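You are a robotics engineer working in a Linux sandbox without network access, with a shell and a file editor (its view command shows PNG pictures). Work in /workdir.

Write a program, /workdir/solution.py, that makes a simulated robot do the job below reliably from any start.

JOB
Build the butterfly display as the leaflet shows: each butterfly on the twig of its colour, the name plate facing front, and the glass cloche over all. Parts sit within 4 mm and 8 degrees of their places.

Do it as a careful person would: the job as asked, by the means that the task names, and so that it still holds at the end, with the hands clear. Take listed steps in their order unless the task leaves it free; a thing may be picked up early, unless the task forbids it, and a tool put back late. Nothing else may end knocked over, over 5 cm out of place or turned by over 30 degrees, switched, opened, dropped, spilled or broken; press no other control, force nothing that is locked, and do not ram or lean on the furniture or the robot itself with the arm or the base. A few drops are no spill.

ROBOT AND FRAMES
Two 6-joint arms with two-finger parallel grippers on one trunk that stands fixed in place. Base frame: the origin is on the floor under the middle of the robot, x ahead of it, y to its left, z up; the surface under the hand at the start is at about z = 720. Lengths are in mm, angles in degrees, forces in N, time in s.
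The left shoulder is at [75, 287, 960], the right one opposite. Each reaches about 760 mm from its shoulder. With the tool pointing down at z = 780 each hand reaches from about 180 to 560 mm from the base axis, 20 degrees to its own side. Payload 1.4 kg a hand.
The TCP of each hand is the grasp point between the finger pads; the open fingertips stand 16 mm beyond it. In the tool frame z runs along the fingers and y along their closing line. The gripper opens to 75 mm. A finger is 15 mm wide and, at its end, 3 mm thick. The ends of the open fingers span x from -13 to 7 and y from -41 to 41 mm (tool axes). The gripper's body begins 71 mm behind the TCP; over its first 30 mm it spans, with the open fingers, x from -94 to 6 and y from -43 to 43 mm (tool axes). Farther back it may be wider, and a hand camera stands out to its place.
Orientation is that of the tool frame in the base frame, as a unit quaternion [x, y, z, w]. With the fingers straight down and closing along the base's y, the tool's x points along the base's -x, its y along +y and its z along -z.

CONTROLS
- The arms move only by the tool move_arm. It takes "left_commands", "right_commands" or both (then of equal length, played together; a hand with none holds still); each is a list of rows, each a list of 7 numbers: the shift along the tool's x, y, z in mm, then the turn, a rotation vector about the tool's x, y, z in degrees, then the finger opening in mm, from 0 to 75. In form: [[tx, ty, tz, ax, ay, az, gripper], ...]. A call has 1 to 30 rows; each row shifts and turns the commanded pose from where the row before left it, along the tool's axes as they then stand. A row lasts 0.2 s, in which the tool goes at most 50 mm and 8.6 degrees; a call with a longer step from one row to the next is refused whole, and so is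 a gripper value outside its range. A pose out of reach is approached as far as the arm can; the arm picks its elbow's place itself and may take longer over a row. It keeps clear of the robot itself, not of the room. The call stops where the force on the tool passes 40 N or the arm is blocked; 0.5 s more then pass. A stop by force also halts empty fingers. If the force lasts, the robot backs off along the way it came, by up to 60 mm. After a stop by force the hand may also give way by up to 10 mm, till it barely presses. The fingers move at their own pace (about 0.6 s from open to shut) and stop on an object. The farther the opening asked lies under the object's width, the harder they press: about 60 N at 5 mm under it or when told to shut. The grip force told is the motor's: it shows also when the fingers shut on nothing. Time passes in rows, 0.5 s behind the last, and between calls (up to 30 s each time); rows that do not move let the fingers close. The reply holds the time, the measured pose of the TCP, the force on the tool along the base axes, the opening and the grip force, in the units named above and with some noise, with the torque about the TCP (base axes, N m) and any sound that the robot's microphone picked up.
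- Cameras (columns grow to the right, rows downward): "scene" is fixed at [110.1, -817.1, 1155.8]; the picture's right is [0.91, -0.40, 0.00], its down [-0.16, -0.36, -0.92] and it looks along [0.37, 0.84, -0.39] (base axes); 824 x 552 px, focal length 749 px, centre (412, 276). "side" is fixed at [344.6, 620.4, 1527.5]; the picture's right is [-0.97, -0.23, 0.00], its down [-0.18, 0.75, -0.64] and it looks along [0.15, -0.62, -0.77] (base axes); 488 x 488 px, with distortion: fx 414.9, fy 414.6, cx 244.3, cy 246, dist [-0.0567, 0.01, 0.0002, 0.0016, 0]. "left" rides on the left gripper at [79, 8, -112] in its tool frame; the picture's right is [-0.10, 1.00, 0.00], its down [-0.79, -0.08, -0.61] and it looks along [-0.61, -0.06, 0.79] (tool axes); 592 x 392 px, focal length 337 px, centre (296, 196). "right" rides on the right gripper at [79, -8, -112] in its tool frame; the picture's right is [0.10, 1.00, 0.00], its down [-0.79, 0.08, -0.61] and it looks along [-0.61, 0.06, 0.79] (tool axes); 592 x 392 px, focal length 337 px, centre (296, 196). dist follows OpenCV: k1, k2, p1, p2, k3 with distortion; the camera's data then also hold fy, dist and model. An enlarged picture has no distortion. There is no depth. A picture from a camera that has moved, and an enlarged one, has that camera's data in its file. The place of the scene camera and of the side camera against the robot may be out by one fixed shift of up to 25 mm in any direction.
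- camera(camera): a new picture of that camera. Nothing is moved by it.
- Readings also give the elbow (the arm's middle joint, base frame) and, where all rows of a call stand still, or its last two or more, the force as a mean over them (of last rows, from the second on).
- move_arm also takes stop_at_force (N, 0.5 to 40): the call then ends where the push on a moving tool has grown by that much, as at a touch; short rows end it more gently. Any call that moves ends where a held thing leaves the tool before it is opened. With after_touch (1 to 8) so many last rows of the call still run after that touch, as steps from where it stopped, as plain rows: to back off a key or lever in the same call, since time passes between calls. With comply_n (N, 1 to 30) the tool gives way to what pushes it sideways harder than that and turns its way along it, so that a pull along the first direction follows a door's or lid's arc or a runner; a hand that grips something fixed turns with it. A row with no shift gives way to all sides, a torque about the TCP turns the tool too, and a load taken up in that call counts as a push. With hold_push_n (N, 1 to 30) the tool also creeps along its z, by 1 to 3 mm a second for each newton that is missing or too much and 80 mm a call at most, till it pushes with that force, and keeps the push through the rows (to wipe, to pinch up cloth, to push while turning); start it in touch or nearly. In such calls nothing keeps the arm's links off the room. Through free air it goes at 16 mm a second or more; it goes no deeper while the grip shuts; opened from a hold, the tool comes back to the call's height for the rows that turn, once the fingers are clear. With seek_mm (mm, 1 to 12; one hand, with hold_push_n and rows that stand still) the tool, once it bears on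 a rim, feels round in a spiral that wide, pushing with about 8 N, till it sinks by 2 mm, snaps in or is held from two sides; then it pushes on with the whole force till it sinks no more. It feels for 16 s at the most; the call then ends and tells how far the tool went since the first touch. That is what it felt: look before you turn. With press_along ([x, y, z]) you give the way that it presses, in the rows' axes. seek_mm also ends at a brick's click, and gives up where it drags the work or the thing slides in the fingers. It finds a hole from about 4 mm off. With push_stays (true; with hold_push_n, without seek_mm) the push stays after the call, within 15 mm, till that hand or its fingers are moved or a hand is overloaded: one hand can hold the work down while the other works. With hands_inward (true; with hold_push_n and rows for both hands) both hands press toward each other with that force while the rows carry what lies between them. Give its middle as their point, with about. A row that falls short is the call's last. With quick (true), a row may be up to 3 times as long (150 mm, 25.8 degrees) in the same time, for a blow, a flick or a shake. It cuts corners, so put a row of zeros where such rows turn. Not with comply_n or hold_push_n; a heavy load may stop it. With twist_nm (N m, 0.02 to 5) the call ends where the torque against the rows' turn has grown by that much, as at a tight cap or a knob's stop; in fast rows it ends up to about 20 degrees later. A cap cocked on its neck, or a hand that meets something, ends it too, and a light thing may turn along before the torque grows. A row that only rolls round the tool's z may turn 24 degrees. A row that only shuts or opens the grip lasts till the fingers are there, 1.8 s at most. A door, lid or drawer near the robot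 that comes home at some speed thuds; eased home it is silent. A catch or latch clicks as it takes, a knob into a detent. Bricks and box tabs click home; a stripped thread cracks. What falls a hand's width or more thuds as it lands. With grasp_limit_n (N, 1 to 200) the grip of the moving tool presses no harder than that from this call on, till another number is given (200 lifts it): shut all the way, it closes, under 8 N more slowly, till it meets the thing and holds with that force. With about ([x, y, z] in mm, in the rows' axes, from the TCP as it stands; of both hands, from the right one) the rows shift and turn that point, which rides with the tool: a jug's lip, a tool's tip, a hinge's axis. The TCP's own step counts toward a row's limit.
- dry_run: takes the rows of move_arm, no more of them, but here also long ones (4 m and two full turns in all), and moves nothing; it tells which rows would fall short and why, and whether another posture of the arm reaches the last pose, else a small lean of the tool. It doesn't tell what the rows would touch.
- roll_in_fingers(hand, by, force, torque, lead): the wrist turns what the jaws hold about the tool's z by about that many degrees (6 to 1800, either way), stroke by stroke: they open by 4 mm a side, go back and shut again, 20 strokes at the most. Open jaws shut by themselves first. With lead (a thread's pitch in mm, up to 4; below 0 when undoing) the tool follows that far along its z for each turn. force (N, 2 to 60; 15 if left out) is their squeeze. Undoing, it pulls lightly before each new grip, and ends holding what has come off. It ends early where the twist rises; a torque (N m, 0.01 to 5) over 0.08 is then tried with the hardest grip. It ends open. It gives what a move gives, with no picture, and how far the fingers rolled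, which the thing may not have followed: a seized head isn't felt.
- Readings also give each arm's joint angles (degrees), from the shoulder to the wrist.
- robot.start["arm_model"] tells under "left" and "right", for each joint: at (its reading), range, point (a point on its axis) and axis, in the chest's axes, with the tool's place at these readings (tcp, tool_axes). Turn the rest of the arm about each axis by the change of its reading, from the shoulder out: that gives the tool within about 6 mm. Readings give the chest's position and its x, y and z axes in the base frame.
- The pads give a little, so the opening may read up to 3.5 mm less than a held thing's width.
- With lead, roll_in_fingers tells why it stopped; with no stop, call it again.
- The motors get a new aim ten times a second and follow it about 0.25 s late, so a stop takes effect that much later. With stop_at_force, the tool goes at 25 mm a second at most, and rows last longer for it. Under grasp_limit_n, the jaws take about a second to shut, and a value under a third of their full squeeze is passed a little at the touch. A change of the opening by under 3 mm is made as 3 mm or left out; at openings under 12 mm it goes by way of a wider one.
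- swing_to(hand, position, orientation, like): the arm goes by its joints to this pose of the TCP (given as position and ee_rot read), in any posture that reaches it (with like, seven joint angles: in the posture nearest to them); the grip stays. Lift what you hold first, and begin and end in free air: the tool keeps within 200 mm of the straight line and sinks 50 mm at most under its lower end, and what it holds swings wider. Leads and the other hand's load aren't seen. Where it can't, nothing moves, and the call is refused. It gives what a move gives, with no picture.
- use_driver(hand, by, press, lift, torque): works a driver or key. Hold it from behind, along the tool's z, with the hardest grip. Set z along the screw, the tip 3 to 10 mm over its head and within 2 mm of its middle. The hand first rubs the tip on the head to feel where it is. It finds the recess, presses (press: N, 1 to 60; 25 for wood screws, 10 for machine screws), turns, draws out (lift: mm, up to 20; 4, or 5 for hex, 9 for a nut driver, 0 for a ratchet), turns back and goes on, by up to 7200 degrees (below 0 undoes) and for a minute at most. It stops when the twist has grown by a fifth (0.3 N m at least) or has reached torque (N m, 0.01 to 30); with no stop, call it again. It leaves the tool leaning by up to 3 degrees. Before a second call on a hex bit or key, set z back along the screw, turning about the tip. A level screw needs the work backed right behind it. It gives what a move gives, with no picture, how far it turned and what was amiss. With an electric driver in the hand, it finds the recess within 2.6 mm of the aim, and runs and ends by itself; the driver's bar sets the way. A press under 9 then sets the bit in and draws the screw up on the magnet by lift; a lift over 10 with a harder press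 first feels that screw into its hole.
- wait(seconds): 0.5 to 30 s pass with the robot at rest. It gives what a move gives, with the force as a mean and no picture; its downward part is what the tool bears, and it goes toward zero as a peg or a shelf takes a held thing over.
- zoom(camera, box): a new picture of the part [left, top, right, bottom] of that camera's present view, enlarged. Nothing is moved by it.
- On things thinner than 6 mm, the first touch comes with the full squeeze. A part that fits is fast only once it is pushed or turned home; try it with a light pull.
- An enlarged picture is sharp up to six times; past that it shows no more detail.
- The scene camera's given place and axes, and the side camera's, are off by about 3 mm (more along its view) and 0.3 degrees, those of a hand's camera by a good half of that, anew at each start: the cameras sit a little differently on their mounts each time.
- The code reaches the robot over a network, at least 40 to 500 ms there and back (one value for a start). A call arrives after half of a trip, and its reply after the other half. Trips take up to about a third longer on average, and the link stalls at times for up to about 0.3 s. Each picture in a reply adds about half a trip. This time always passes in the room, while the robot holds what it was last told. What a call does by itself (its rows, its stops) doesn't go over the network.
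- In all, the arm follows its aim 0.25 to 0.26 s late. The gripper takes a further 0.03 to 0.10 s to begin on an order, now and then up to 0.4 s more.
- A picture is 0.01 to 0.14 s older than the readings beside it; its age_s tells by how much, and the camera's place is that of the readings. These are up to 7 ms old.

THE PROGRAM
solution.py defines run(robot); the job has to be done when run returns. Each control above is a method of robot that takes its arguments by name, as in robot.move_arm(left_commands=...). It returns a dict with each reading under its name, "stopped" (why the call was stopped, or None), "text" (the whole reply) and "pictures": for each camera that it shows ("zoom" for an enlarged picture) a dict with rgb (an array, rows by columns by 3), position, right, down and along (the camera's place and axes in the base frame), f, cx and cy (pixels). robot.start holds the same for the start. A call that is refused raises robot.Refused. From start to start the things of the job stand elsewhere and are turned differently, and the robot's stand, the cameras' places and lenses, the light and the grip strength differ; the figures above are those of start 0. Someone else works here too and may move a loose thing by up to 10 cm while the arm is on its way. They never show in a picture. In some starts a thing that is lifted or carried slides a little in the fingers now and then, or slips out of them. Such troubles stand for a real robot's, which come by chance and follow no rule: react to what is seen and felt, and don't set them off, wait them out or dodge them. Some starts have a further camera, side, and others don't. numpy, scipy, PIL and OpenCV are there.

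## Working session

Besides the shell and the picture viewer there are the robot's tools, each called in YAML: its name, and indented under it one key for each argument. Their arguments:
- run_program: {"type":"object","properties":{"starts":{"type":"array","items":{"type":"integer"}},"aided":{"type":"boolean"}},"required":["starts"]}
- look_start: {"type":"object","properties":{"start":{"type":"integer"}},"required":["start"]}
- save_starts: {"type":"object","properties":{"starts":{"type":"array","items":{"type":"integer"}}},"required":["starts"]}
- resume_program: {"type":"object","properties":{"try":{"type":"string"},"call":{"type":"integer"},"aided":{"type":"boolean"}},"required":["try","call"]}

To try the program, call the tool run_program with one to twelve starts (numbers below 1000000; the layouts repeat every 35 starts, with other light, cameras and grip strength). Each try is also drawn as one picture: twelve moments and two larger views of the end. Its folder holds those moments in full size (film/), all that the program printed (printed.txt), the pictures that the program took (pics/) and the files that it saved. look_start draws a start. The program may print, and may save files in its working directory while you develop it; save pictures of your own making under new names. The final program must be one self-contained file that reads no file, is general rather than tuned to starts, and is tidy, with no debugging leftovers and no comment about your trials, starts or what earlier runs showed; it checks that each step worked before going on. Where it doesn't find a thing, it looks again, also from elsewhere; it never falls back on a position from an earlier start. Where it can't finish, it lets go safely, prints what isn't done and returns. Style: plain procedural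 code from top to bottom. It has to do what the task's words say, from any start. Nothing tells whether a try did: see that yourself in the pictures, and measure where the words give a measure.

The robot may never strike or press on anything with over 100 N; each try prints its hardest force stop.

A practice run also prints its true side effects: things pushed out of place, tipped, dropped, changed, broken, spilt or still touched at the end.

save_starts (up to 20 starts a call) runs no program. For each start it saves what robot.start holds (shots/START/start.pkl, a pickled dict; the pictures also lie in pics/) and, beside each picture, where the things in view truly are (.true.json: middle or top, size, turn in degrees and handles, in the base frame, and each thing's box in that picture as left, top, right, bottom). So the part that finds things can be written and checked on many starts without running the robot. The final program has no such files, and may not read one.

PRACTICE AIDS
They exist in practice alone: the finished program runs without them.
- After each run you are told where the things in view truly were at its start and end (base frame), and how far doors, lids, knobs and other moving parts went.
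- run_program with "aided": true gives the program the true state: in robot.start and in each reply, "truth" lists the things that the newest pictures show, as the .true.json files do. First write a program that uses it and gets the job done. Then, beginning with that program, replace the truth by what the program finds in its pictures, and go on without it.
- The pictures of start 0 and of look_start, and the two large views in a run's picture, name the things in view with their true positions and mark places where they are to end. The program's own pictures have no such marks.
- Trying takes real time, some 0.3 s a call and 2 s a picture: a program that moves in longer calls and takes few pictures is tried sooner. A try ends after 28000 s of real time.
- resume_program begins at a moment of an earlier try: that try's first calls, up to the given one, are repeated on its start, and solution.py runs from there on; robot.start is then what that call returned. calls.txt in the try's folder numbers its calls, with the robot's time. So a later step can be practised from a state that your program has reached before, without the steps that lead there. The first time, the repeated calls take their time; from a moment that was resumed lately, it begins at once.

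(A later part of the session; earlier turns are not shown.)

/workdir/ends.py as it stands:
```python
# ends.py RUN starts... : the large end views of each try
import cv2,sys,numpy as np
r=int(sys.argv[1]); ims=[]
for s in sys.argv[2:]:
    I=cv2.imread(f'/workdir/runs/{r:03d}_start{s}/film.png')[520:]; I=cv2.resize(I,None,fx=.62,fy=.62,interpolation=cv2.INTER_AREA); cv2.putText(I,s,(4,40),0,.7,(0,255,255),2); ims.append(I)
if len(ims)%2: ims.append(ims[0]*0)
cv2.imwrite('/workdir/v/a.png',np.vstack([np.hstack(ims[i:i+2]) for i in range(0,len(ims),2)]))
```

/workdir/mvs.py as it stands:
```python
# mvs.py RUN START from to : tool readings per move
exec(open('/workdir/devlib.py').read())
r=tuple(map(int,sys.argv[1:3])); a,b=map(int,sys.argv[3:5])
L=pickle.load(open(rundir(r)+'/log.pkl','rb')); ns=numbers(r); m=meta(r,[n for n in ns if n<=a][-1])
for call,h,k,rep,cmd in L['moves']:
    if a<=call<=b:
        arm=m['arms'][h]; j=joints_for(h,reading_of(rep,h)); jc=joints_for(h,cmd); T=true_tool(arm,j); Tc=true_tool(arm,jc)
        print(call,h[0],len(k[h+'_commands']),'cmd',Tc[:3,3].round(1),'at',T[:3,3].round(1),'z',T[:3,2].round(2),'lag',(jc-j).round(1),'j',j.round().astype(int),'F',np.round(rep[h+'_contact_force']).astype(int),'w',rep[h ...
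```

run_program:
  starts: [36,40,41,43,45,47]

```text
start 36: the program ran to its end; ended at 1325 s after 997 calls; force stops 0; side effects: none; picture: runs/027_start36/film.png
truly, at the start (base frame, mm): round cloche base middle [523.0, -104.0, 747.0], turned -89.0 degrees; lower branch middle [529.0, 69.0, 748.0], turned -95.0 degrees; blue butterfly middle [506.0, -364.0, 763.0], turned -89.0 degrees; orange butterfly middle [582.0, -393.0, 763.0], turned -89.0 degrees; white butterfly middle [432.0, -410.0, 763.0], turned -89.0 degrees; green butterfly middle [580.0, -243.0, 763.0], turned -89.0 degrees; upper branch middle [637.0, 86.0, 764.0], turned 137.0 degrees; yellow butterfly middle [433.0, -485.0, 763.0], turned -89.0 degrees; red butterfly middle [581.0, -318.0, 763.0], turned -89.0 degrees; pink butterfly middle [431.0, -335.0, 763.0], turned -89.0 degrees; teal butterfly middle [507.0, -439.0, 763.0], turned -89.0 degrees; purple butterfly middle [505.0, -289.0, 763.0], turned -89.0 degrees; snail shell middle [448.0, 162.0, 744.0], turned 126.0 degrees; toadstool middle [375.0, 246.0, 750.0], turned 94.0 degrees; fir cone middle [374.0, 309.0, 751.0], turned -114.0 degrees; butterfly name plate middle [383.0, -106.0, 748.0], turned -89.0 degrees
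truly, at the end (base frame, mm): round cloche base middle [523.0, -104.0, 747.0], turned -89.0 degrees; lower branch middle [543.0, -103.0, 784.0], turned -89.0 degrees; blue butterfly middle [524.0, -53.0, 816.0], turned -90.0 degrees; orange butterfly middle [527.0, -156.0, 816.0], turned -90.0 degrees; white butterfly middle [565.0, -79.0, 816.0], turned -88.0 degrees; green butterfly middle [566.0, -130.0, 816.0], turned -88.0 degrees; upper branch middle [524.0, -103.0, 837.0], turned -88.0 degrees; yellow butterfly middle [498.0, -73.0, 870.0], turned -89.0 degrees; red butterfly middle [501.0, -133.0, 870.0], turned -89.0 degrees; pink butterfly middle [547.0, -67.0, 870.0], turned -86.0 degrees; teal butterfly middle [549.0, -135.0, 870.0], turned -88.0 degrees; purple butterfly middle [527.0, -103.0, 889.0], turned -88.0 degrees; snail shell middle [489.0, -104.0, 773.0], turned 105.0 degrees; toadstool middle [489.0, -61.0, 778.0], turned 121.0 degrees; fir cone middle [490.0, -148.0, 779.0], turned 110.0 degrees; butterfly name plate middle [463.0, -104.0, 771.0], turned -89.0 degrees

start 40: the program ran to its end; ended at 1373 s after 944 calls; force stops 0; side effects: none; picture: runs/027_start40/film.png
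truly, at the start (base frame, mm): round cloche base middle [522.0, 0.0, 747.0], turned -90.0 degrees; lower branch middle [453.0, 190.0, 765.0], turned -90.0 degrees; blue butterfly middle [502.0, -260.0, 763.0], turned -90.0 degrees; orange butterfly middle [577.0, -290.0, 763.0], turned -90.0 degrees; white butterfly middle [427.0, -305.0, 763.0], turned -90.0 degrees; green butterfly middle [577.0, -140.0, 763.0], turned -90.0 degrees; upper branch middle [594.0, 180.0, 768.0], turned -90.0 degrees; yellow butterfly middle [427.0, -380.0, 763.0], turned -90.0 degrees; red butterfly middle [577.0, -215.0, 763.0], turned -90.0 degrees; pink butterfly middle [427.0, -230.0, 763.0], turned -90.0 degrees; teal butterfly middle [502.0, -335.0, 763.0], turned -90.0 degrees; purple butterfly middle [502.0, -185.0, 763.0], turned -90.0 degrees; snail shell middle [530.0, 216.0, 744.0], turned -84.0 degrees; toadstool middle [449.0, 378.0, 750.0], turned 149.0 degrees; fir cone middle [478.0, 480.0, 742.0], turned 51.0 degrees; butterfly name plate middle [382.0, 0.0, 748.0], turned -90.0 degrees
truly, at the end (base frame, mm): round cloche base middle [522.0, 0.0, 747.0], turned -90.0 degrees; lower branch middle [543.0, 0.0, 784.0], turned -90.0 degrees; blue butterfly middle [525.0, 53.0, 816.0], turned -90.0 degrees; orange butterfly middle [526.0, -50.0, 816.0], turned -87.0 degrees; white butterfly middle [567.0, 27.0, 816.0], turned -89.0 degrees; green butterfly middle [566.0, -24.0, 816.0], turned -90.0 degrees; upper branch middle [524.0, 1.0, 837.0], turned -89.0 degrees; yellow butterfly middle [499.0, 30.0, 870.0], turned -88.0 degrees; red butterfly middle [501.0, -29.0, 870.0], turned -88.0 degrees; pink butterfly middle [548.0, 37.0, 870.0], turned -88.0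 degrees; teal butterfly middle [550.0, -32.0, 870.0], turned -93.0 degrees; purple butterfly middle [528.0, 2.0, 889.0], turned -88.0 degrees; snail shell middle [488.0, 0.0, 773.0], turned -46.0 degrees; toadstool middle [488.0, 43.0, 778.0], turned 105.0 degrees; fir cone middle [488.0, -43.0, 779.0], turned -74.0 degrees; butterfly name plate middle [462.0, 0.0, 771.0], turned -90.0 degrees

start 41: the program ran to its end; ended at 1509 s after 900 calls; force stops 0; side effects: none; picture: runs/027_start41/film.png
truly, at the start (base frame, mm): round cloche base middle [522.0, 50.0, 747.0], turned -90.0 degrees; lower branch middle [480.0, 218.0, 754.0], turned 174.0 degrees; blue butterfly middle [502.0, -210.0, 763.0], turned -90.0 degrees; orange butterfly middle [577.0, -240.0, 763.0], turned -90.0 degrees; white butterfly middle [427.0, -255.0, 763.0], turned -90.0 degrees; green butterfly middle [577.0, -90.0, 763.0], turned -90.0 degrees; upper branch middle [594.0, 230.0, 768.0], turned -90.0 degrees; yellow butterfly middle [427.0, -330.0, 763.0], turned -90.0 degrees; red butterfly middle [577.0, -165.0, 763.0], turned -90.0 degrees; pink butterfly middle [427.0, -180.0, 763.0], turned -90.0 degrees; teal butterfly middle [502.0, -285.0, 763.0], turned -90.0 degrees; purple butterfly middle [502.0, -135.0, 763.0], turned -90.0 degrees; snail shell middle [371.0, 370.0, 744.0], turned -114.0 degrees; toadstool middle [464.0, 381.0, 750.0], turned -7.0 degrees; fir cone middle [453.0, 532.0, 742.0], turned -151.0 degrees; butterfly name plate middle [382.0, 50.0, 748.0], turned -90.0 degrees
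truly, at the end (base frame, mm): round cloche base middle [522.0, 50.0, 747.0], turned -90.0 degrees; lower branch middle [542.0, 50.0, 784.0], turned -90.0 degrees; blue butterfly middle [528.0, 102.0, 816.0], turned -89.0 degrees; orange butterfly middle [527.0, -1.0, 816.0], turned -89.0 degrees; white butterfly middle [567.0, 74.0, 816.0], turned -89.0 degrees; green butterfly middle [566.0, 26.0, 816.0], turned -87.0 degrees; upper branch middle [523.0, 50.0, 837.0], turned -89.0 degrees; yellow butterfly middle [498.0, 81.0, 870.0], turned -87.0 degrees; red butterfly middle [499.0, 21.0, 870.0], turned -89.0 degrees; pink butterfly middle [546.0, 84.0, 870.0], turned -91.0 degrees; teal butterfly middle [549.0, 17.0, 870.0], turned -91.0 degrees; purple butterfly middle [525.0, 52.0, 889.0], turned -88.0 degrees; snail shell middle [488.0, 50.0, 773.0], turned -174.0 degrees; toadstool middle [488.0, 93.0, 778.0], turned -67.0 degrees; fir cone middle [488.0, 7.0, 779.0], turned 142.0 degrees; butterfly name plate middle [462.0, 50.0, 771.0], turned -90.0 degrees
abort at cloche

start 43: the program ran to its end; ended at 1589 s after 967 calls; force stops 0; side effects: none; picture: runs/027_start43/film.png
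truly, at the start (base frame, mm): round cloche base middle [464.0, -59.0, 747.0], turned -89.0 degrees; lower branch middle [269.0, 116.0, 741.0], turned 113.0 degrees; blue butterfly middle [447.0, -319.0, 763.0], turned -89.0 degrees; orange butterfly middle [523.0, -348.0, 763.0], turned -89.0 degrees; white butterfly middle [373.0, -365.0, 763.0], turned -89.0 degrees; green butterfly middle [521.0, -198.0, 763.0], turned -89.0 degrees; upper branch middle [503.0, 124.0, 764.0], turned 131.0 degrees; yellow butterfly middle [374.0, -440.0, 763.0], turned -89.0 degrees; red butterfly middle [522.0, -273.0, 763.0], turned -89.0 degrees; pink butterfly middle [372.0, -290.0, 763.0], turned -89.0 degrees; teal butterfly middle [449.0, -394.0, 763.0], turned -89.0 degrees; purple butterfly middle [446.0, -244.0, 763.0], turned -89.0 degrees; snail shell middle [406.0, 284.0, 744.0], turned 8.0 degrees; toadstool middle [464.0, 411.0, 741.0], turned 143.0 degrees; fir cone middle [362.0, 417.0, 742.0], turned 171.0 degrees; butterfly name plate middle [324.0, -61.0, 748.0], turned -89.0 degrees
truly, at the end (base frame, mm): round cloche base middle [464.0, -59.0, 747.0], turned -89.0 degrees; lower branch middle [484.0, -58.0, 784.0], turned -90.0 degrees; blue butterfly middle [468.0, -6.0, 816.0], turned -91.0 degrees; orange butterfly middle [466.0, -110.0, 816.0], turned -89.0 degrees; white butterfly middle [510.0, -33.0, 816.0], turned -90.0 degrees; green butterfly middle [510.0, -85.0, 816.0], turned -89.0 degrees; upper branch middle [465.0, -58.0, 837.0], turned -88.0 degrees; yellow butterfly middle [438.0, -30.0, 870.0], turned -89.0 degrees; red butterfly middle [441.0, -87.0, 870.0], turned -88.0 degrees; pink butterfly middle [486.0, -22.0, 870.0],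 turned -90.0 degrees; teal butterfly middle [492.0, -90.0, 870.0], turned -90.0 degrees; purple butterfly middle [466.0, -57.0, 889.0], turned -90.0 degrees; snail shell middle [430.0, -60.0, 773.0], turned -3.0 degrees; toadstool middle [429.0, -16.0, 778.0], turned 76.0 degrees; fir cone middle [431.0, -102.0, 779.0], turned -8.0 degrees; butterfly name plate middle [404.0, -59.0, 771.0], turned -89.0 degrees

start 45: the program ran to its end; ended at 1349 s after 923 calls; force stops 0; side effects: none; picture: runs/027_start45/film.png
truly, at the start (base frame, mm): round cloche base middle [522.0, 0.0, 747.0], turned -90.0 degrees; lower branch middle [490.0, 177.0, 754.0], turned 149.0 degrees; blue butterfly middle [502.0, -260.0, 763.0], turned -90.0 degrees; orange butterfly middle [577.0, -290.0, 763.0], turned -90.0 degrees; white butterfly middle [427.0, -305.0, 763.0], turned -90.0 degrees; green butterfly middle [577.0, -140.0, 763.0], turned -90.0 degrees; upper branch middle [594.0, 180.0, 768.0], turned -90.0 degrees; yellow butterfly middle [427.0, -380.0, 763.0], turned -90.0 degrees; red butterfly middle [577.0, -215.0, 763.0], turned -90.0 degrees; pink butterfly middle [427.0, -230.0, 763.0], turned -90.0 degrees; teal butterfly middle [502.0, -335.0, 763.0], turned -90.0 degrees; purple butterfly middle [502.0, -185.0, 763.0], turned -90.0 degrees; snail shell middle [484.0, 465.0, 735.0], turned 51.0 degrees; toadstool middle [371.0, 297.0, 750.0], turned 171.0 degrees; fir cone middle [408.0, 473.0, 742.0], turned 39.0 degrees; butterfly name plate middle [382.0, 0.0, 748.0], turned -90.0 degrees
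truly, at the end (base frame, mm): round cloche base middle [522.0, 0.0, 747.0], turned -90.0 degrees; lower branch middle [542.0, 0.0, 784.0], turned -91.0 degrees; blue butterfly middle [528.0, 51.0, 816.0], turned -88.0 degrees; orange butterfly middle [526.0, -51.0, 816.0], turned -87.0 degrees; white butterfly middle [568.0, 24.0, 816.0], turned -93.0 degrees; green butterfly middle [564.0, -26.0, 816.0], turned -88.0 degrees; upper branch middle [523.0, 0.0, 837.0], turned -89.0 degrees; yellow butterfly middle [499.0, 28.0, 870.0], turned -87.0 degrees; red butterfly middle [501.0, -29.0, 870.0], turned -86.0 degrees; pink butterfly middle [546.0, 36.0, 870.0], turned -87.0 degrees; teal butterfly middle [549.0, -33.0, 870.0], turned -91.0 degrees; purple butterfly middle [527.0, 1.0, 889.0], turned -88.0 degrees; snail shell middle [488.0, 0.0, 773.0], turned 1.0 degrees; toadstool middle [489.0, 43.0, 778.0], turned -53.0 degrees; fir cone middle [488.0, -43.0, 779.0], turned 90.0 degrees; butterfly name plate middle [463.0, 0.0, 771.0], turned -90.0 degrees

start 47: the program ran to its end; ended at 1424 s after 938 calls; force stops 0; side effects: none; picture: runs/027_start47/film.png
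truly, at the start (base frame, mm): round cloche base middle [518.0, -60.0, 747.0], turned -90.0 degrees; lower branch middle [376.0, 158.0, 754.0], turned 20.0 degrees; blue butterfly middle [498.0, -320.0, 763.0], turned -90.0 degrees; orange butterfly middle [573.0, -350.0, 763.0], turned -90.0 degrees; white butterfly middle [423.0, -365.0, 763.0], turned -90.0 degrees; green butterfly middle [573.0, -200.0, 763.0], turned -90.0 degrees; upper branch middle [537.0, 133.0, 764.0], turned 36.0 degrees; yellow butterfly middle [423.0, -440.0, 763.0], turned -90.0 degrees; red butterfly middle [573.0, -275.0, 763.0], turned -90.0 degrees; pink butterfly middle [423.0, -290.0, 763.0], turned -90.0 degrees; teal butterfly middle [498.0, -395.0, 763.0], turned -90.0 degrees; purple butterfly middle [498.0, -245.0, 763.0], turned -90.0 degrees; snail shell middle [374.0, 225.0, 744.0], turned 38.0 degrees; toadstool middle [379.0, 355.0, 750.0], turned 12.0 degrees; fir cone middle [474.0, 427.0, 742.0], turned -4.0 degrees; butterfly name plate middle [378.0, -60.0, 748.0], turned -90.0 degrees
truly, at the end (base frame, mm): round cloche base middle [518.0, -60.0, 747.0], turned -90.0 degrees; lower branch middle [538.0, -60.0, 784.0], turned -90.0 degrees; blue butterfly middle [522.0, -7.0, 816.0], turned -89.0 degrees; orange butterfly middle [521.0, -111.0, 816.0], turned -91.0 degrees; white butterfly middle [564.0, -34.0, 816.0], turned -90.0 degrees; green butterfly middle [562.0, -85.0, 816.0], turned -90.0 degrees; upper branch middle [518.0, -60.0, 837.0], turned -89.0 degrees; yellow butterfly middle [494.0, -29.0, 870.0], turned -90.0 degrees; red butterfly middle [495.0, -90.0, 870.0], turned -89.0 degrees; pink butterfly middle [542.0, -24.0, 870.0], turned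 -91.0 degrees; teal butterfly middle [543.0, -93.0, 870.0], turned -90.0 degrees; purple butterfly middle [520.0, -59.0, 889.0], turned -89.0 degrees; snail shell middle [484.0, -60.0, 773.0], turned 145.0 degrees; toadstool middle [484.0, -17.0, 778.0], turned 119.0 degrees; fir cone middle [484.0, -104.0, 779.0], turned -125.0 degrees; butterfly name plate middle [459.0, -61.0, 771.0], turned -90.0 degrees
```

```bash
cd /workdir && export OMP_NUM_THREADS=1; for s in 36 40 41 43 45 47; do echo "== $s"; grep -hE "PRINT|ABORT| ! |STOP|is_seated cloche" runs/027_start$s/log.txt | cut -c1-150; done; python3 ends.py 27 36 40 41 43 45 47
```

```text
== 36
[526 704s] plan upper branch merit -21 left [-1  0 64] y150 p45 STOP [-150.  113.  -36.   -0.   -0.   86.] (2.8s)
[628 845s] PRINT pink butterfly: it does not go in; trying again
[629 846s] plan pink butterfly merit -45 right [ 1  1 18] y79 p35 STOP [  55. -290.  -31.    0.    0.  -80.] (3.5s)
[892 1178s] is_seated cloche False [ 57.  350.7 -27.    0.3   0.2  -0. ] (0.0s)
[898 1189s] is_seated cloche False [ 55.4 349.1 -25.5   0.3   0.2  -0. ] (0.0s)
[995 1319s] is_seated cloche True [-0.3 -1.8  0.3  0.  -0.  -0. ] (0.0s)
[997 1326s] PRINT The display is complete.
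[997 1326s] PRINT calls 997 robot time 1326 real 1823 cpu 167 rss 507
== 40
[503 750s] PRINT orange butterfly: it does not go in; trying again
[793 1150s] PRINT red butterfly: it does not go in; trying again
[817 1181s] PRINT red butterfly: it does not go in; trying again
[861 1245s] is_seated cloche False [ 57.9 350.4 -29.6  -0.    0.5   0. ] (0.0s)
[866 1254s] is_seated cloche False [ 58.2 348.8 -29.6  -0.    0.5   0. ] (0.0s)
[942 1367s] is_seated cloche True [ 1.2 -2.  -1.   0.   0.   0. ] (0.0s)
[944 1373s] PRINT The display is complete.
[944 1373s] PRINT calls 944 robot time 1373 real 1917 cpu 159 rss 485
== 41
[132 264s] PRINT snail: it is no longer where it was
[142 291s] plan snail merit -40 left [ 1  2 20] y50 p90 STOP [-139.  122.  -25.   88.   84. -124.] (6.6s)
[198 399s] PRINT snail: a pose is out of the left arm's reach; trying again
[711 1199s] PRINT purple butterfly: it has turned in the fingers; trying again
[712 1202s] plan purple butterfly merit -39 right [ 5  0 18] y79 p35 STOP [ -95. -380.  -31.    0.    0.  -20.] (3.1s)
[880 1467s] is_seated cloche False [ 57.8 351.3 -27.9   0.1   0.3  -0. ] (0.0s)
[886 1478s] is_seated cloche False [ 57.6 352.6 -26.8   0.1   0.3  -0. ] (0.0s)
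[892 1490s]    ! left stopped in row 12 (left hand): the held thing left the tool; the commanded pose is now the measured one []
[892 1490s] PRINT cloche: it is not in the fingers
[894 1495s] PRINT cloche: the left arm met something
[896 1499s] PRINT cloche: the left arm met something
[898 1504s] PRINT cloche: the left arm met something
[900 1509s] PRINT cloche: the left arm met something
[900 1509s] ABORT
[900 1509s] PRINT calls 900 robot time 1509 real 1998 cpu 191 rss 534
== 43
[300 532s] plan lower branch merit -13 left [ 5 -2 50] y160 p-70 STOP [-144.  142.  -33.   30.   26.  -97.] (4.0s)
[435 756s] PRINT white butterfly: it does not go in; trying again
[873 1428s] is_seated cloche False [ 56.6 348.9 -27.4   0.2   0.2  -0. ] (0.0s)
[877 1434s] is_seated cloche False [ 57.5 346.7 -25.6   0.2   0.2  -0. ] (0.0s)
[965 1582s] is_seated cloche True [ 0.6 -0.6 -0.5  0.   0.   0. ] (0.0s)
[967 1589s] PRINT The display is complete.
[967 1589s] PRINT calls 967 robot time 1589 real 2116 cpu 200 rss 514
== 45
[215 344s] PRINT name plate: it is no longer where it was
[221 356s] PRINT name plate: it is no longer where it was
[274 433s] plan lower branch merit -20 left [ 0  3 47] y90 p30 STOP [-177.   99.  -34.  -28.   21.   -6.] (1.0s)
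[580 860s] PRINT pink butterfly: it has turned in the fingers; trying again
[581 862s] plan pink butterfly merit -43 right [ 1  2 17] y79 p31 STOP [  55. -290.  -31.    0.    0.  -20.] (3.8s)
[830 1210s] is_seated cloche False [ 56.6 350.1 -28.2   0.1   0.3   0. ] (0.0s)
[834 1217s] is_seated cloche False [ 57.2 348.9 -27.2   0.1   0.3   0. ] (0.0s)
[921 1343s] is_seated cloche True [ 1.1  0.3 -0.3 -0.   0.   0. ] (0.0s)
[923 1349s] PRINT The display is complete.
[923 1349s] PRINT calls 923 robot time 1349 real 1883 cpu 183 rss 494
== 47
[386 616s] PRINT white butterfly: it does not go in; trying again
[837 1266s] is_seated cloche False [ 56.1 350.8 -28.7   0.1   0.4  -0. ] (0.0s)
[842 1277s] is_seated cloche False [ 55.5 349.8 -28.    0.1   0.4  -0. ] (0.0s)
[936 1416s] is_seated cloche True [ 1.6 -1.3  0.1  0.   0.  -0. ] (0.0s)
[938 1423s] PRINT The display is complete.
[938 1423s] PRINT calls 938 robot time 1423 real 1885 cpu 162 rss 512
```

View /workdir/v/a.png

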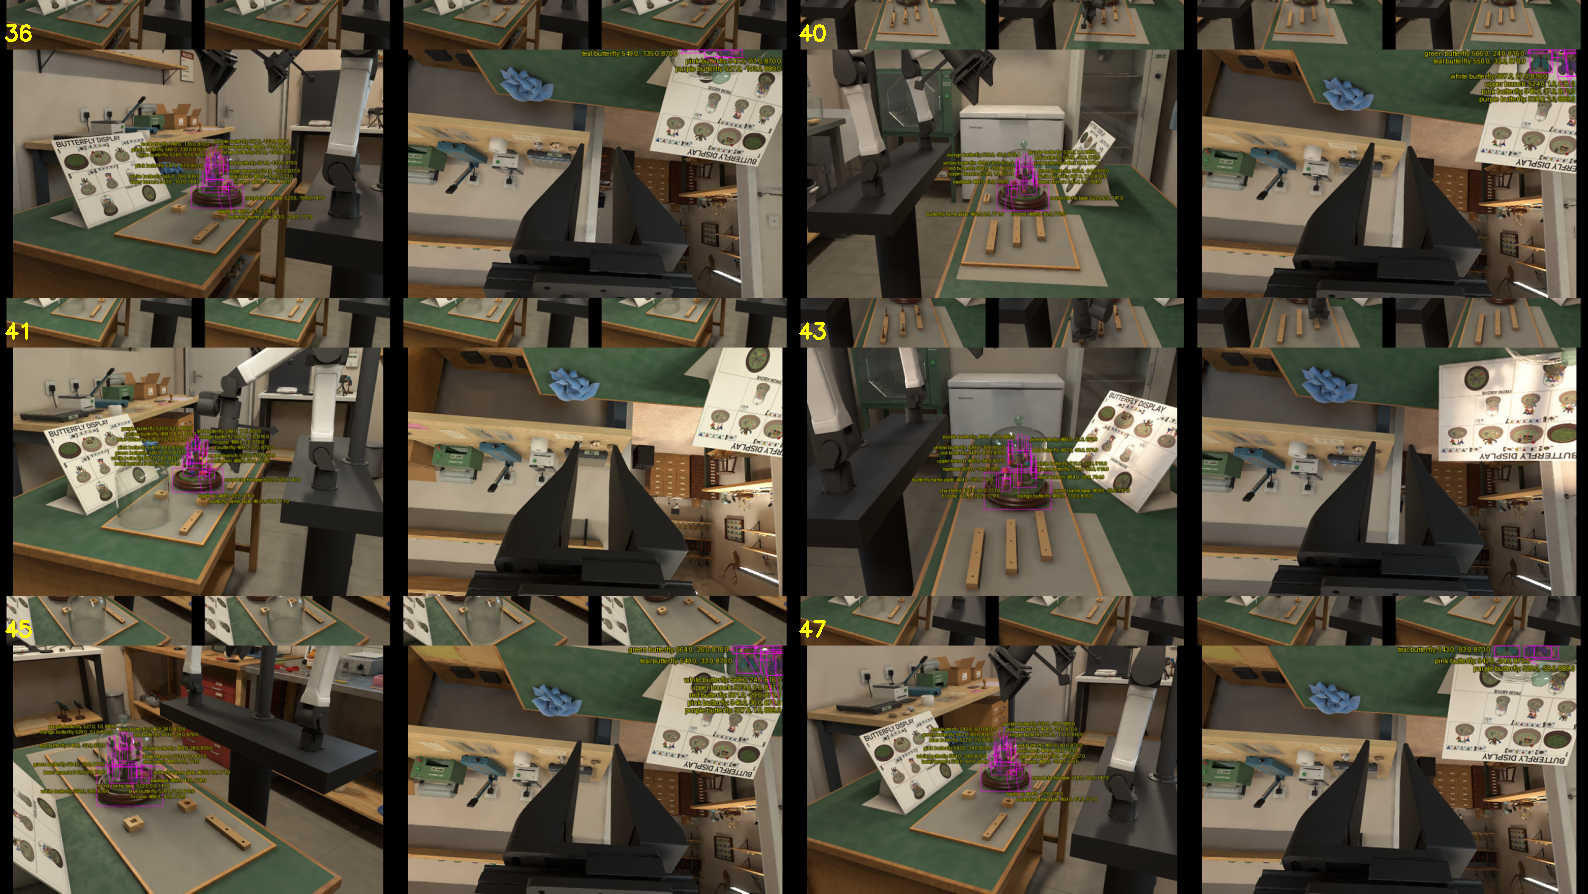

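```bash
cd /workdir && python3 mvs.py 27 41 880 902 | cut -c1-330 && cat src/d_motion.py
```

```text
881 l 19 cmd [ 22.7 320.4 189.9] at [ 24.3 322.7 192.9] z [ 0.66  0.56 -0.5 ] lag [-0.3 -0.1  0.7 -0.3  0.1 -0.3] j [ -3  14 110   0  39 -19] F [1 1 1] w 40.3 
882 l 3 cmd [ 21.1 316.9 193.6] at [ 22.4 319.7 192.4] z [ 0.66  0.56 -0.51] lag [-0.4 -0.6  0.7 -0.5  0.3 -0.4] j [ -3  14 110   1  39 -19] F [ 2 -1  0] w 40.3 
884 l 6 cmd [ 40.2 331.8 180.5] at [ 40.5 332.1 182.1] z [ 0.66  0.56 -0.5 ] lag [-0.1  0.   0.4 -0.5  0.   0.1] j [ -1  18 107  -2  37 -17] F [-2 -1  0] w 40.3 
885 l 3 cmd [ 38.2 334.4 181.6] at [ 40.2 335.2 181.9] z [ 0.66  0.56 -0.5 ] lag [-0.1 -0.5  0.9 -0.7 -0.1  0.2] j [ -1  18 108  -2  37 -17] F [1 0 1] w 40.3 
887 l 4 cmd [ 47.  342.6 173. ] at [ 47.1 343.2 173.3] z [ 0.66  0.56 -0.51] lag [-0.1 -0.   0.2 -0.3 -0.   0.2] j [  1  20 107  -4  36 -16] F [-2 -1  0] w 40.3 
888 l 3 cmd [ 47.  342.8 173.8] at [ 47.8 343.8 174.3] z [ 0.66  0.56 -0.5 ] lag [-0.2  0.  -0.   0.3  0.2  0.1] j [  1  20 107  -4  36 -16] F [-2 -1  0] w 40.3 
889 l 3 cmd [ 52.3 346.2 171.5] at [ 52.9 347.6 172.5] z [ 0.66  0.56 -0.5 ] lag [-0.2  0.1 -0.   0.2  0.2  0. ] j [  1  21 106  -4  36 -16] F [-2  0  0] w 40.3 
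890 l 3 cmd [ 51.1 345.7 169.2] at [ 52.6 347.4 172. ] z [ 0.66  0.56 -0.5 ] lag [-0.2 -0.   0.6 -0.3  0.2 -0.3] j [  1  21 106  -4  36 -16] F [-1  0  0] w 40.3 
891 l 2 cmd [ 51.1 345.7 169.2] at [ 51.9 346.9 170.8] z [ 0.66  0.55 -0.51] lag [-0.3  0.   0.5 -0.6  0.5 -0.1] j [  1  21 106  -4  35 -16] F [-2  0  0] w 25.2 
892 l 12 cmd [ 68.4 349.8 233.5] at [ 68.6 351.4 226.3] z [ 0.71  0.58 -0.41] lag [-0.2 -0.9  0.5 -0.9  0.2 -0. ] j [  1  18 102  -5  37 -16] F [ 1 -1  0] w 0.0 stopped in row 12 (left hand): the held thing left the tool; the commanded pose is now the measured one
893 l 13 cmd [-122.4  273.   157. ] at [-154.6  272.2  144.1] z [ 0.36  0.2  -0.91] lag [-0.3 -0.9  0.3 -8.2  1.4 -0.8] j [ -2  -4 125  34  15 -15] F [1 0 1] w 0.0 
894 l 4 cmd [-136.6  272.6  174.1] at [-167.2  271.6  159.9] z [ 0.29  0.2  -0.94] lag [-0.2 -2.1  0.6 -7.9  1.3 -0.9] j [ -2  -4 120  43  14 -14] F [-1  0 -1] w 0.0 
895 l 4 cmd [-122.4  273.7  157.1] at [-154.3  272.6  142.2] z [ 0.35  0.21 -0.91] lag [-0.3 -1.7  0.7 -8.4  1.5 -0.8] j [ -2  -3 124  34  15 -15] F [1 0 0] w 0.0 
896 l 7 cmd [-160.4  272.2  149.9] at [-193.2  271.2  141.4] z [ 0.17  0.18 -0.97] lag [-0.2 -1.5  0.1 -7.6  1.2 -0.9] j [ -1  -2 122  46  13 -14] F [-1  0  0] w 0.0 
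897 l 5 cmd [-122.   273.7  160.4] at [-155.1  272.9  146.6] z [ 0.36  0.21 -0.91] lag [-0.3 -1.3  0.7 -8.8  1.5 -0.8] j [ -2  -4 124  35  15 -15] F [5 1 2] w 0.0 
898 l 9 cmd [-174.   272.2  141.9] at [-207.9  271.5  135.5] z [ 0.11  0.18 -0.98] lag [-0.1 -1.5  0.1 -7.8  1.  -0.9] j [ -1  -1 123  48  13 -13] F [0 1 1] w 0.0 
899 l 6 cmd [-122.   273.7  160.4] at [-155.4  274.2  144.7] z [ 0.35  0.21 -0.91] lag [-0.6 -1.7  0.6 -8.7  1.5 -0.9] j [ -1  -4 124  35  15 -15] F [ 0 -2 -3] w 0.0 
900 l 10 cmd [-181.4  273.   137.3] at [-215.8  272.   131.8] z [ 0.07  0.18 -0.98] lag [-0.1 -1.5  0.  -7.8  1.1 -0.9] j [ -1  -1 124  49  13 -13] F [-1  1 -1] w 0.0 


# ------------------------------------------------------------------ motion

REST = np.array([0.0, -8.0, 78.0, 70.0, 0.0, 0.0])
# about how many mm the hand goes for each degree of a joint
LEVERS = (8, 7, 6, 4, 3, 2)
OPEN, ARMS_APART, BLOCKED = 75.0, 30.0, 12.0


def reading_of(reply, hand):
    return frame(Rotation.from_quat(reply[hand + "_ee_rot"]).as_matrix(), reply[hand + "_position"])


def camera_of(shot):
    return frame(np.array([shot["right"], shot["down"], shot["along"]]).T, shot["position"])


def new_arm(start, hand):
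    reading, shot = reading_of(start, hand), start["pictures"][hand]
    lens = inv(reading) @ camera_of(shot)
    return dict(hand=hand, command=reading, joints=joints_for(hand, reading), play=0.0,
                offsets=np.zeros(6), lead=np.zeros(2), mount=shift(0, 0, -MOSS_HEIGHT), lens=lens, camera=lens,
                f=shot["f"], centre=np.array([shot["cx"], shot["cy"]]), balance=np.ones(3),
                size=np.array(shot["rgb"].shape[1::-1]), opening=OPEN, width=start[hand + "_width"],
                holds=None, held=None, drift=np.zeros(3), gripped=0.0, load=0.0,
                friction=np.zeros(6), aim=joints_for(hand, reading), watched=np.zeros(3))


def other_arm(cell, arm):
    return cell["arms"][OTHER[arm["hand"]]]


def holder_of(cell, name):
    return next((arm for arm in cell["arms"].values() if arm["holds"] == name), None)


def tool_of(arm):
    return true_tool(arm, arm["joints"])


def held_pose(arm):
    return tool_of(arm) @ arm["held"]


def command_for(arm, joints):
    """The pose to command so that the motors come to these angles against friction and load."""
    return links(arm["hand"], joints + arm["friction"] - give(arm, joints))[-1]


def set_aim(arm, joints):
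    """Notes the angles that the motors are sent to, and to which side friction then holds them back."""
    friction = arm["friction"] + FRICTION_RATE * (joints - arm["aim"])
    arm.update(aim=joints, friction=np.clip(friction, -FRICTION_LAG, FRICTION_LAG))


def send(cell, arm, poses, speed=1.0, **options):
    """Commands a run of poses in the robot's frame; tells whether the call was stopped."""
    rows = []
    for pose in poses:
        step = inv(arm["command"]) @ pose
        count = int(max(norm(step[:3, 3]) / 48, norm(turn_of(step)) / 8.3) / speed) + 1
        for index in range(count):
            row = inv(between(np.eye(4), step, index / count)) @ between(np.eye(4), step, (index + 1) / count)
            rows.append([*map(float, row[:3, 3]), *map(float, turn_of(row)), float(arm["opening"])])
        arm["command"] = pose
    fell_short = False
    for first in range(0, len(rows), 30):
        reply = cell["robot"].move_arm(**{arm["hand"] + "_commands": rows[first:first + 30]}, **options)
        for hand, each in cell["arms"].items():
            joints = joints_for(hand, reading_of(reply, hand))
            play = np.clip(each["play"] + each["joints"][0] - joints[0], -FIRST_JOINT_PLAY, FIRST_JOINT_PLAY)
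            each.update(joints=joints, play=play, width=reply[hand + "_width"])
        fell_short = fell_short or "out of reach" in reply["text"]
        if reply["stopped"]:
            break
    lag = inv(command_for(arm, arm["joints"])) @ arm["command"]
    if reply["stopped"] or (fell_short and (norm(lag[:3, 3]) > 10 or norm(turn_of(lag)) > 2)):
        arm.update(command=command_for(arm, arm["joints"]), aim=arm["joints"])
    return bool(reply["stopped"])


def set_fingers(cell, arm, opening, **options):
    arm["opening"] = opening
    send(cell, arm, [arm["command"]] * 2, **options)


def drive(cell, arm, joints, speed):
    """Sends the motors straight to these angles, or as near as they can go, and lets the arm come to rest."""
    if np.isnan(joints).any():
        raise Trouble("a pose is out of the %s arm's reach" % arm["hand"])
    set_aim(arm, np.clip(joints, JOINT_LOW, JOINT_HIGH))
    send(cell, arm, [command_for(arm, arm["aim"])] * 3, speed)


def lag_of(arm):
    """How far the tool stays behind its aim; a load hides that."""
    return norm((true_tool(arm, arm["aim"]) - tool_of(arm))[:3, 3]) * (not arm["load"])


def nudge(cell, arm, pose, share=1.0, speed=0.3):
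    """Moves straight by a share of the way from where the tool is to a pose."""
    drive(cell, arm, arm["aim"] + share * (motor_joints(arm, pose) - arm["joints"]), speed)


def miss_of(arm, pose):
    """The way that the tool, or the foot of a part that it holds, has to go to a pose, and the angle."""
    tool, foot = tool_of(arm), arm["held"][:3, 3] if arm["holds"] else np.zeros(3)
    return apply(pose, foot) - apply(tool, foot), norm(turn_of(inv(tool) @ pose))


def approach(cell, arm, pose, share=1.0, speed=0.17):
    """Nudges the tool toward a pose; a turn too small for the wrist to make is left out."""
    way, angle = miss_of(arm, pose)
    nudge(cell, arm, pose if angle > 0.8 else shift(way) @ tool_of(arm), share, speed)


def settle(cell, arm, pose, within=0.8, tries=5):
    """Nudges the tool until the readings put it at a pose; it goes back if something holds it up."""
    start = arm["aim"]
    for index in range(tries):
        way, angle = miss_of(arm, pose)
        if norm(way) < within and angle < within + 0.5:
            break
        approach(cell, arm, pose, 1.0 if index == 0 else 0.8)
        if lag_of(arm) > BLOCKED:
            drive(cell, arm, start, 0.3)
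            raise Trouble("the %s hand met something" % arm["hand"])


def sheet(corner, across, up, spacing=14):
    """Points over a parallelogram."""
    u, v = (np.linspace(0, 1, int(norm(np.array(side)) / spacing) + 2) for side in (across, up))
    return (np.array(corner) + u[:, None, None] * np.array(across) + v[:, None] * np.array(up)).reshape(-1, 3)


BODY = np.concatenate([sheet((160, -485, 825), (0, 970, 0), (0, 0, 70)),
                       sheet((100, -485, 895), (0, 970, 0), (60, 0, 0))]
                      + [ring(radius, height, at, 16) for height in (930, 960, 990, 1020)
                         for radius, at in ((70, (0, 0)), (45, SHOULDER["left"]), (45, SHOULDER["right"]))])
LEAFLET, LEAFLET_FOOT = sheet((0, -200, TABLE), (0, 800, 0), (120, 0, 280), 20), 172.0


def obstacles(cell, arm, without=(), other_at=None):
    """Points on all that this arm must not touch, highest first; each with a margin.

    The leaflet stands behind the tray and all parts. The other arm counts as standing
    at the joint angles other_at, if they are given.
    """
    things = {name: apply(pose, SHAPES[name]["cloud"]) for name, pose in cell["poses"].items()}
    foot = max([LEAFLET_FOOT] + [min(points[:, 0].max(), 250) for points in things.values()])
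    groups = [(apply(arm["mount"], BODY), 12), (LEAFLET + (foot, 0, 0), 8 * (foot == LEAFLET_FOOT))]
    groups += [(points, 4 * (name == "cloche")) for name, points in things.items() if name not in without]
    if "cloche" not in things and not holder_of(cell, "cloche"):
        groups.append((sheet((-60, 180, 178), (230, 0, 0), (0, 340, 0)), 4))
    if other_at is not None:
        groups += [(apply(pose, piece["skin"][:, :3]), ARMS_APART)
                   for piece, pose in carried_pieces(other_arm(cell, arm), other_at)]
    cloud = np.concatenate([np.c_[points, np.full(len(points), margin)] for points, margin in groups])
    return cloud[np.argsort(-cloud[:, 2])].T.copy()


def carried_pieces(arm, joints):
    pieces = arm_pieces(arm, joints, max(arm["width"], arm["opening"]))
    if arm["holds"]:
        pieces.append((SHAPES[arm["holds"]]["hull"], true_tool(arm, joints) @ arm["held"]))
    return pieces


def floor_under(points):
    on_tray = (np.abs(points[..., 0] + 16) < 152) & (np.abs(points[..., 1] - 3) < 439)
    return np.where(on_tray, TRAY - 0.5, TABLE)


def clearance(pieces, cloud, enough, floor=True):
    """The least gap between (piece, pose) pairs and a cloud or the floor, up to enough."""
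    least = enough
    for piece, pose in pieces:
        corners = apply(pose, piece["corners"])
        low, high = corners.min(axis=0) - enough - ARMS_APART, corners.max(axis=0) + enough + ARMS_APART
        if floor:
            least = min(least, (corners[:, 2] - floor_under(corners)).min())
        near = cloud[:, np.searchsorted(-cloud[2], -high[2]):np.searchsorted(-cloud[2], -low[2])]
        near = near[:, (near[0] > low[0]) & (near[0] < high[0]) & (near[1] > low[1]) & (near[1] < high[1])]
        if near.size:
            local = (near[:3].T - pose[:3, 3]) @ pose[:3, :3]
            least = min(least, -(depth_in(piece, local) + near[3]).max())
    return least


def leg(start, end, spacing):
    """Joint angles from start to end, so that no part of the hand moves farther between two."""
    return np.linspace(start, end, int(np.abs(end - start) @ LEVERS / spacing) + 2)


def raised(arm, joints, height):
    """Joint angles that have the tool straight above where these have it, or else as high by the shoulder."""
    straight = motor_joints(arm, shift(0, 0, height) @ true_tool(arm, joints))
    return straight if joint_room(straight) > -2 else joints + height * np.array([0, -0.13, 0, 0.04, 0, 0])


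def route(arm, goal, cloud):
    """Corners of a clear way in joint angles, or None.

    Ways grow from both ends, first upward and then at random, until two of them can be joined.
    """
    ends = [arm["joints"], goal]
    gaps = [clearance(carried_pieces(arm, joints), cloud, 14) - 1 for joints in ends]

    def is_clear(begin, end):
        for joints in RANDOM.permutation(leg(begin, end, 14)):
            ramps = [gap + 0.02 * (np.abs(joints - near) @ LEVERS) for gap, near in zip(gaps, ends)]
            if clearance(carried_pieces(arm, joints), cloud, 14) < min(13, *ramps):
                return False
        return True

    if is_clear(*ends):
        return ends
    ways = [[[joints]] for joints in ends]
    for index, side in itertools.product(range(1, 120), (1, 0)):
        way = ways[side][RANDOM.integers(len(ways[side])) if index > 5 else 0]
        detour = way[-1] + RANDOM.uniform() * ((REST - way[-1]) / 2 + 18 * RANDOM.normal(size=6))
        corner = np.clip(detour if index > 5 else raised(arm, way[-1], 42 * index), JOINT_LOW + 1, JOINT_HIGH - 1)
        if is_clear(way[-1], corner):
            ways[side].append(way + [corner])
            for other in ways[1 - side][:6] + ways[1 - side][6:][-3:]:
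                if is_clear(corner, other[-1]):
                    return (way + [corner] + other[::-1])[::1 - 2 * side]
    return None


def stand_back(cell, arm):
    """Takes an empty hand to its resting place, if there is a way."""
    if not arm["holds"] and np.abs(arm["joints"] - REST).max() > 5:
        corners = route(arm, REST, obstacles(cell, arm, other_at=other_arm(cell, arm)["joints"]))
        if corners is not None:
            follow(cell, arm, corners)


def try_travel(cell, arm, goal):
    """Takes the arm to these joint angles, if there is a way; the other arm makes room."""
    if joint_room(goal) < -2:
        return False
    other = other_arm(cell, arm)
    cloud = obstacles(cell, arm, other_at=other["joints"])
    crowded = clearance(carried_pieces(arm, goal), cloud[:, cloud[3] == ARMS_APART], 30, False) < 30
    corners = None if crowded and not other["holds"] else route(arm, goal, cloud)
    if corners is None and not other["holds"]:
        stand_back(cell, other)
        corners = route(arm, goal, obstacles(cell, arm, other_at=other["joints"]))
    if corners is not None:
        follow(cell, arm, corners)
    return corners is not None


def travel(cell, arm, goal):
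    if not try_travel(cell, arm, goal):
        raise Trouble("there is no clear way for the %s arm" % arm["hand"])


def follow(cell, arm, corners):
    """Goes through the corners of a way; a lag that is left at its end is taken out of the command."""
    poses, speed = [], 0.5 if arm["load"] else 0.95
    for begin, end in zip(corners, corners[1:]):
        fine = links(arm["hand"], np.linspace(begin, end, 40))[-1]
        steps = inv(fine[:-1]) @ fine[1:]
        rows = np.cumsum(np.r_[0, np.maximum(norm(steps[:, :3, 3]) / 48, norm(turn_of(steps)) / 8.3)]) / speed
        count = int(rows[-1] * 1.03) + 1
        marks = np.r_[0.4, np.arange(1, count + 1) - 0.4, count, count] / count
        shares = np.interp(np.sort(marks) * rows[-1], rows, np.linspace(0, 1, 40))
        set_aim(arm, end)
        poses += list(command_for(arm, begin + shares[:, None] * (end - begin)))
    if send(cell, arm, poses[:-1]):
        raise Trouble("the %s arm was stopped on its way" % arm["hand"])
    if lag_of(arm) > 1.5 * BLOCKED:
        drive(cell, arm, leg(arm["joints"], corners[-2], 60)[1], 0.3)
        raise Trouble("the %s arm met something" % arm["hand"])
    if lag_of(arm) > 0.5 * BLOCKED:
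        arm["aim"] = (arm["aim"] + arm["joints"]) / 2
        arm["command"] = command_for(arm, arm["aim"])
```

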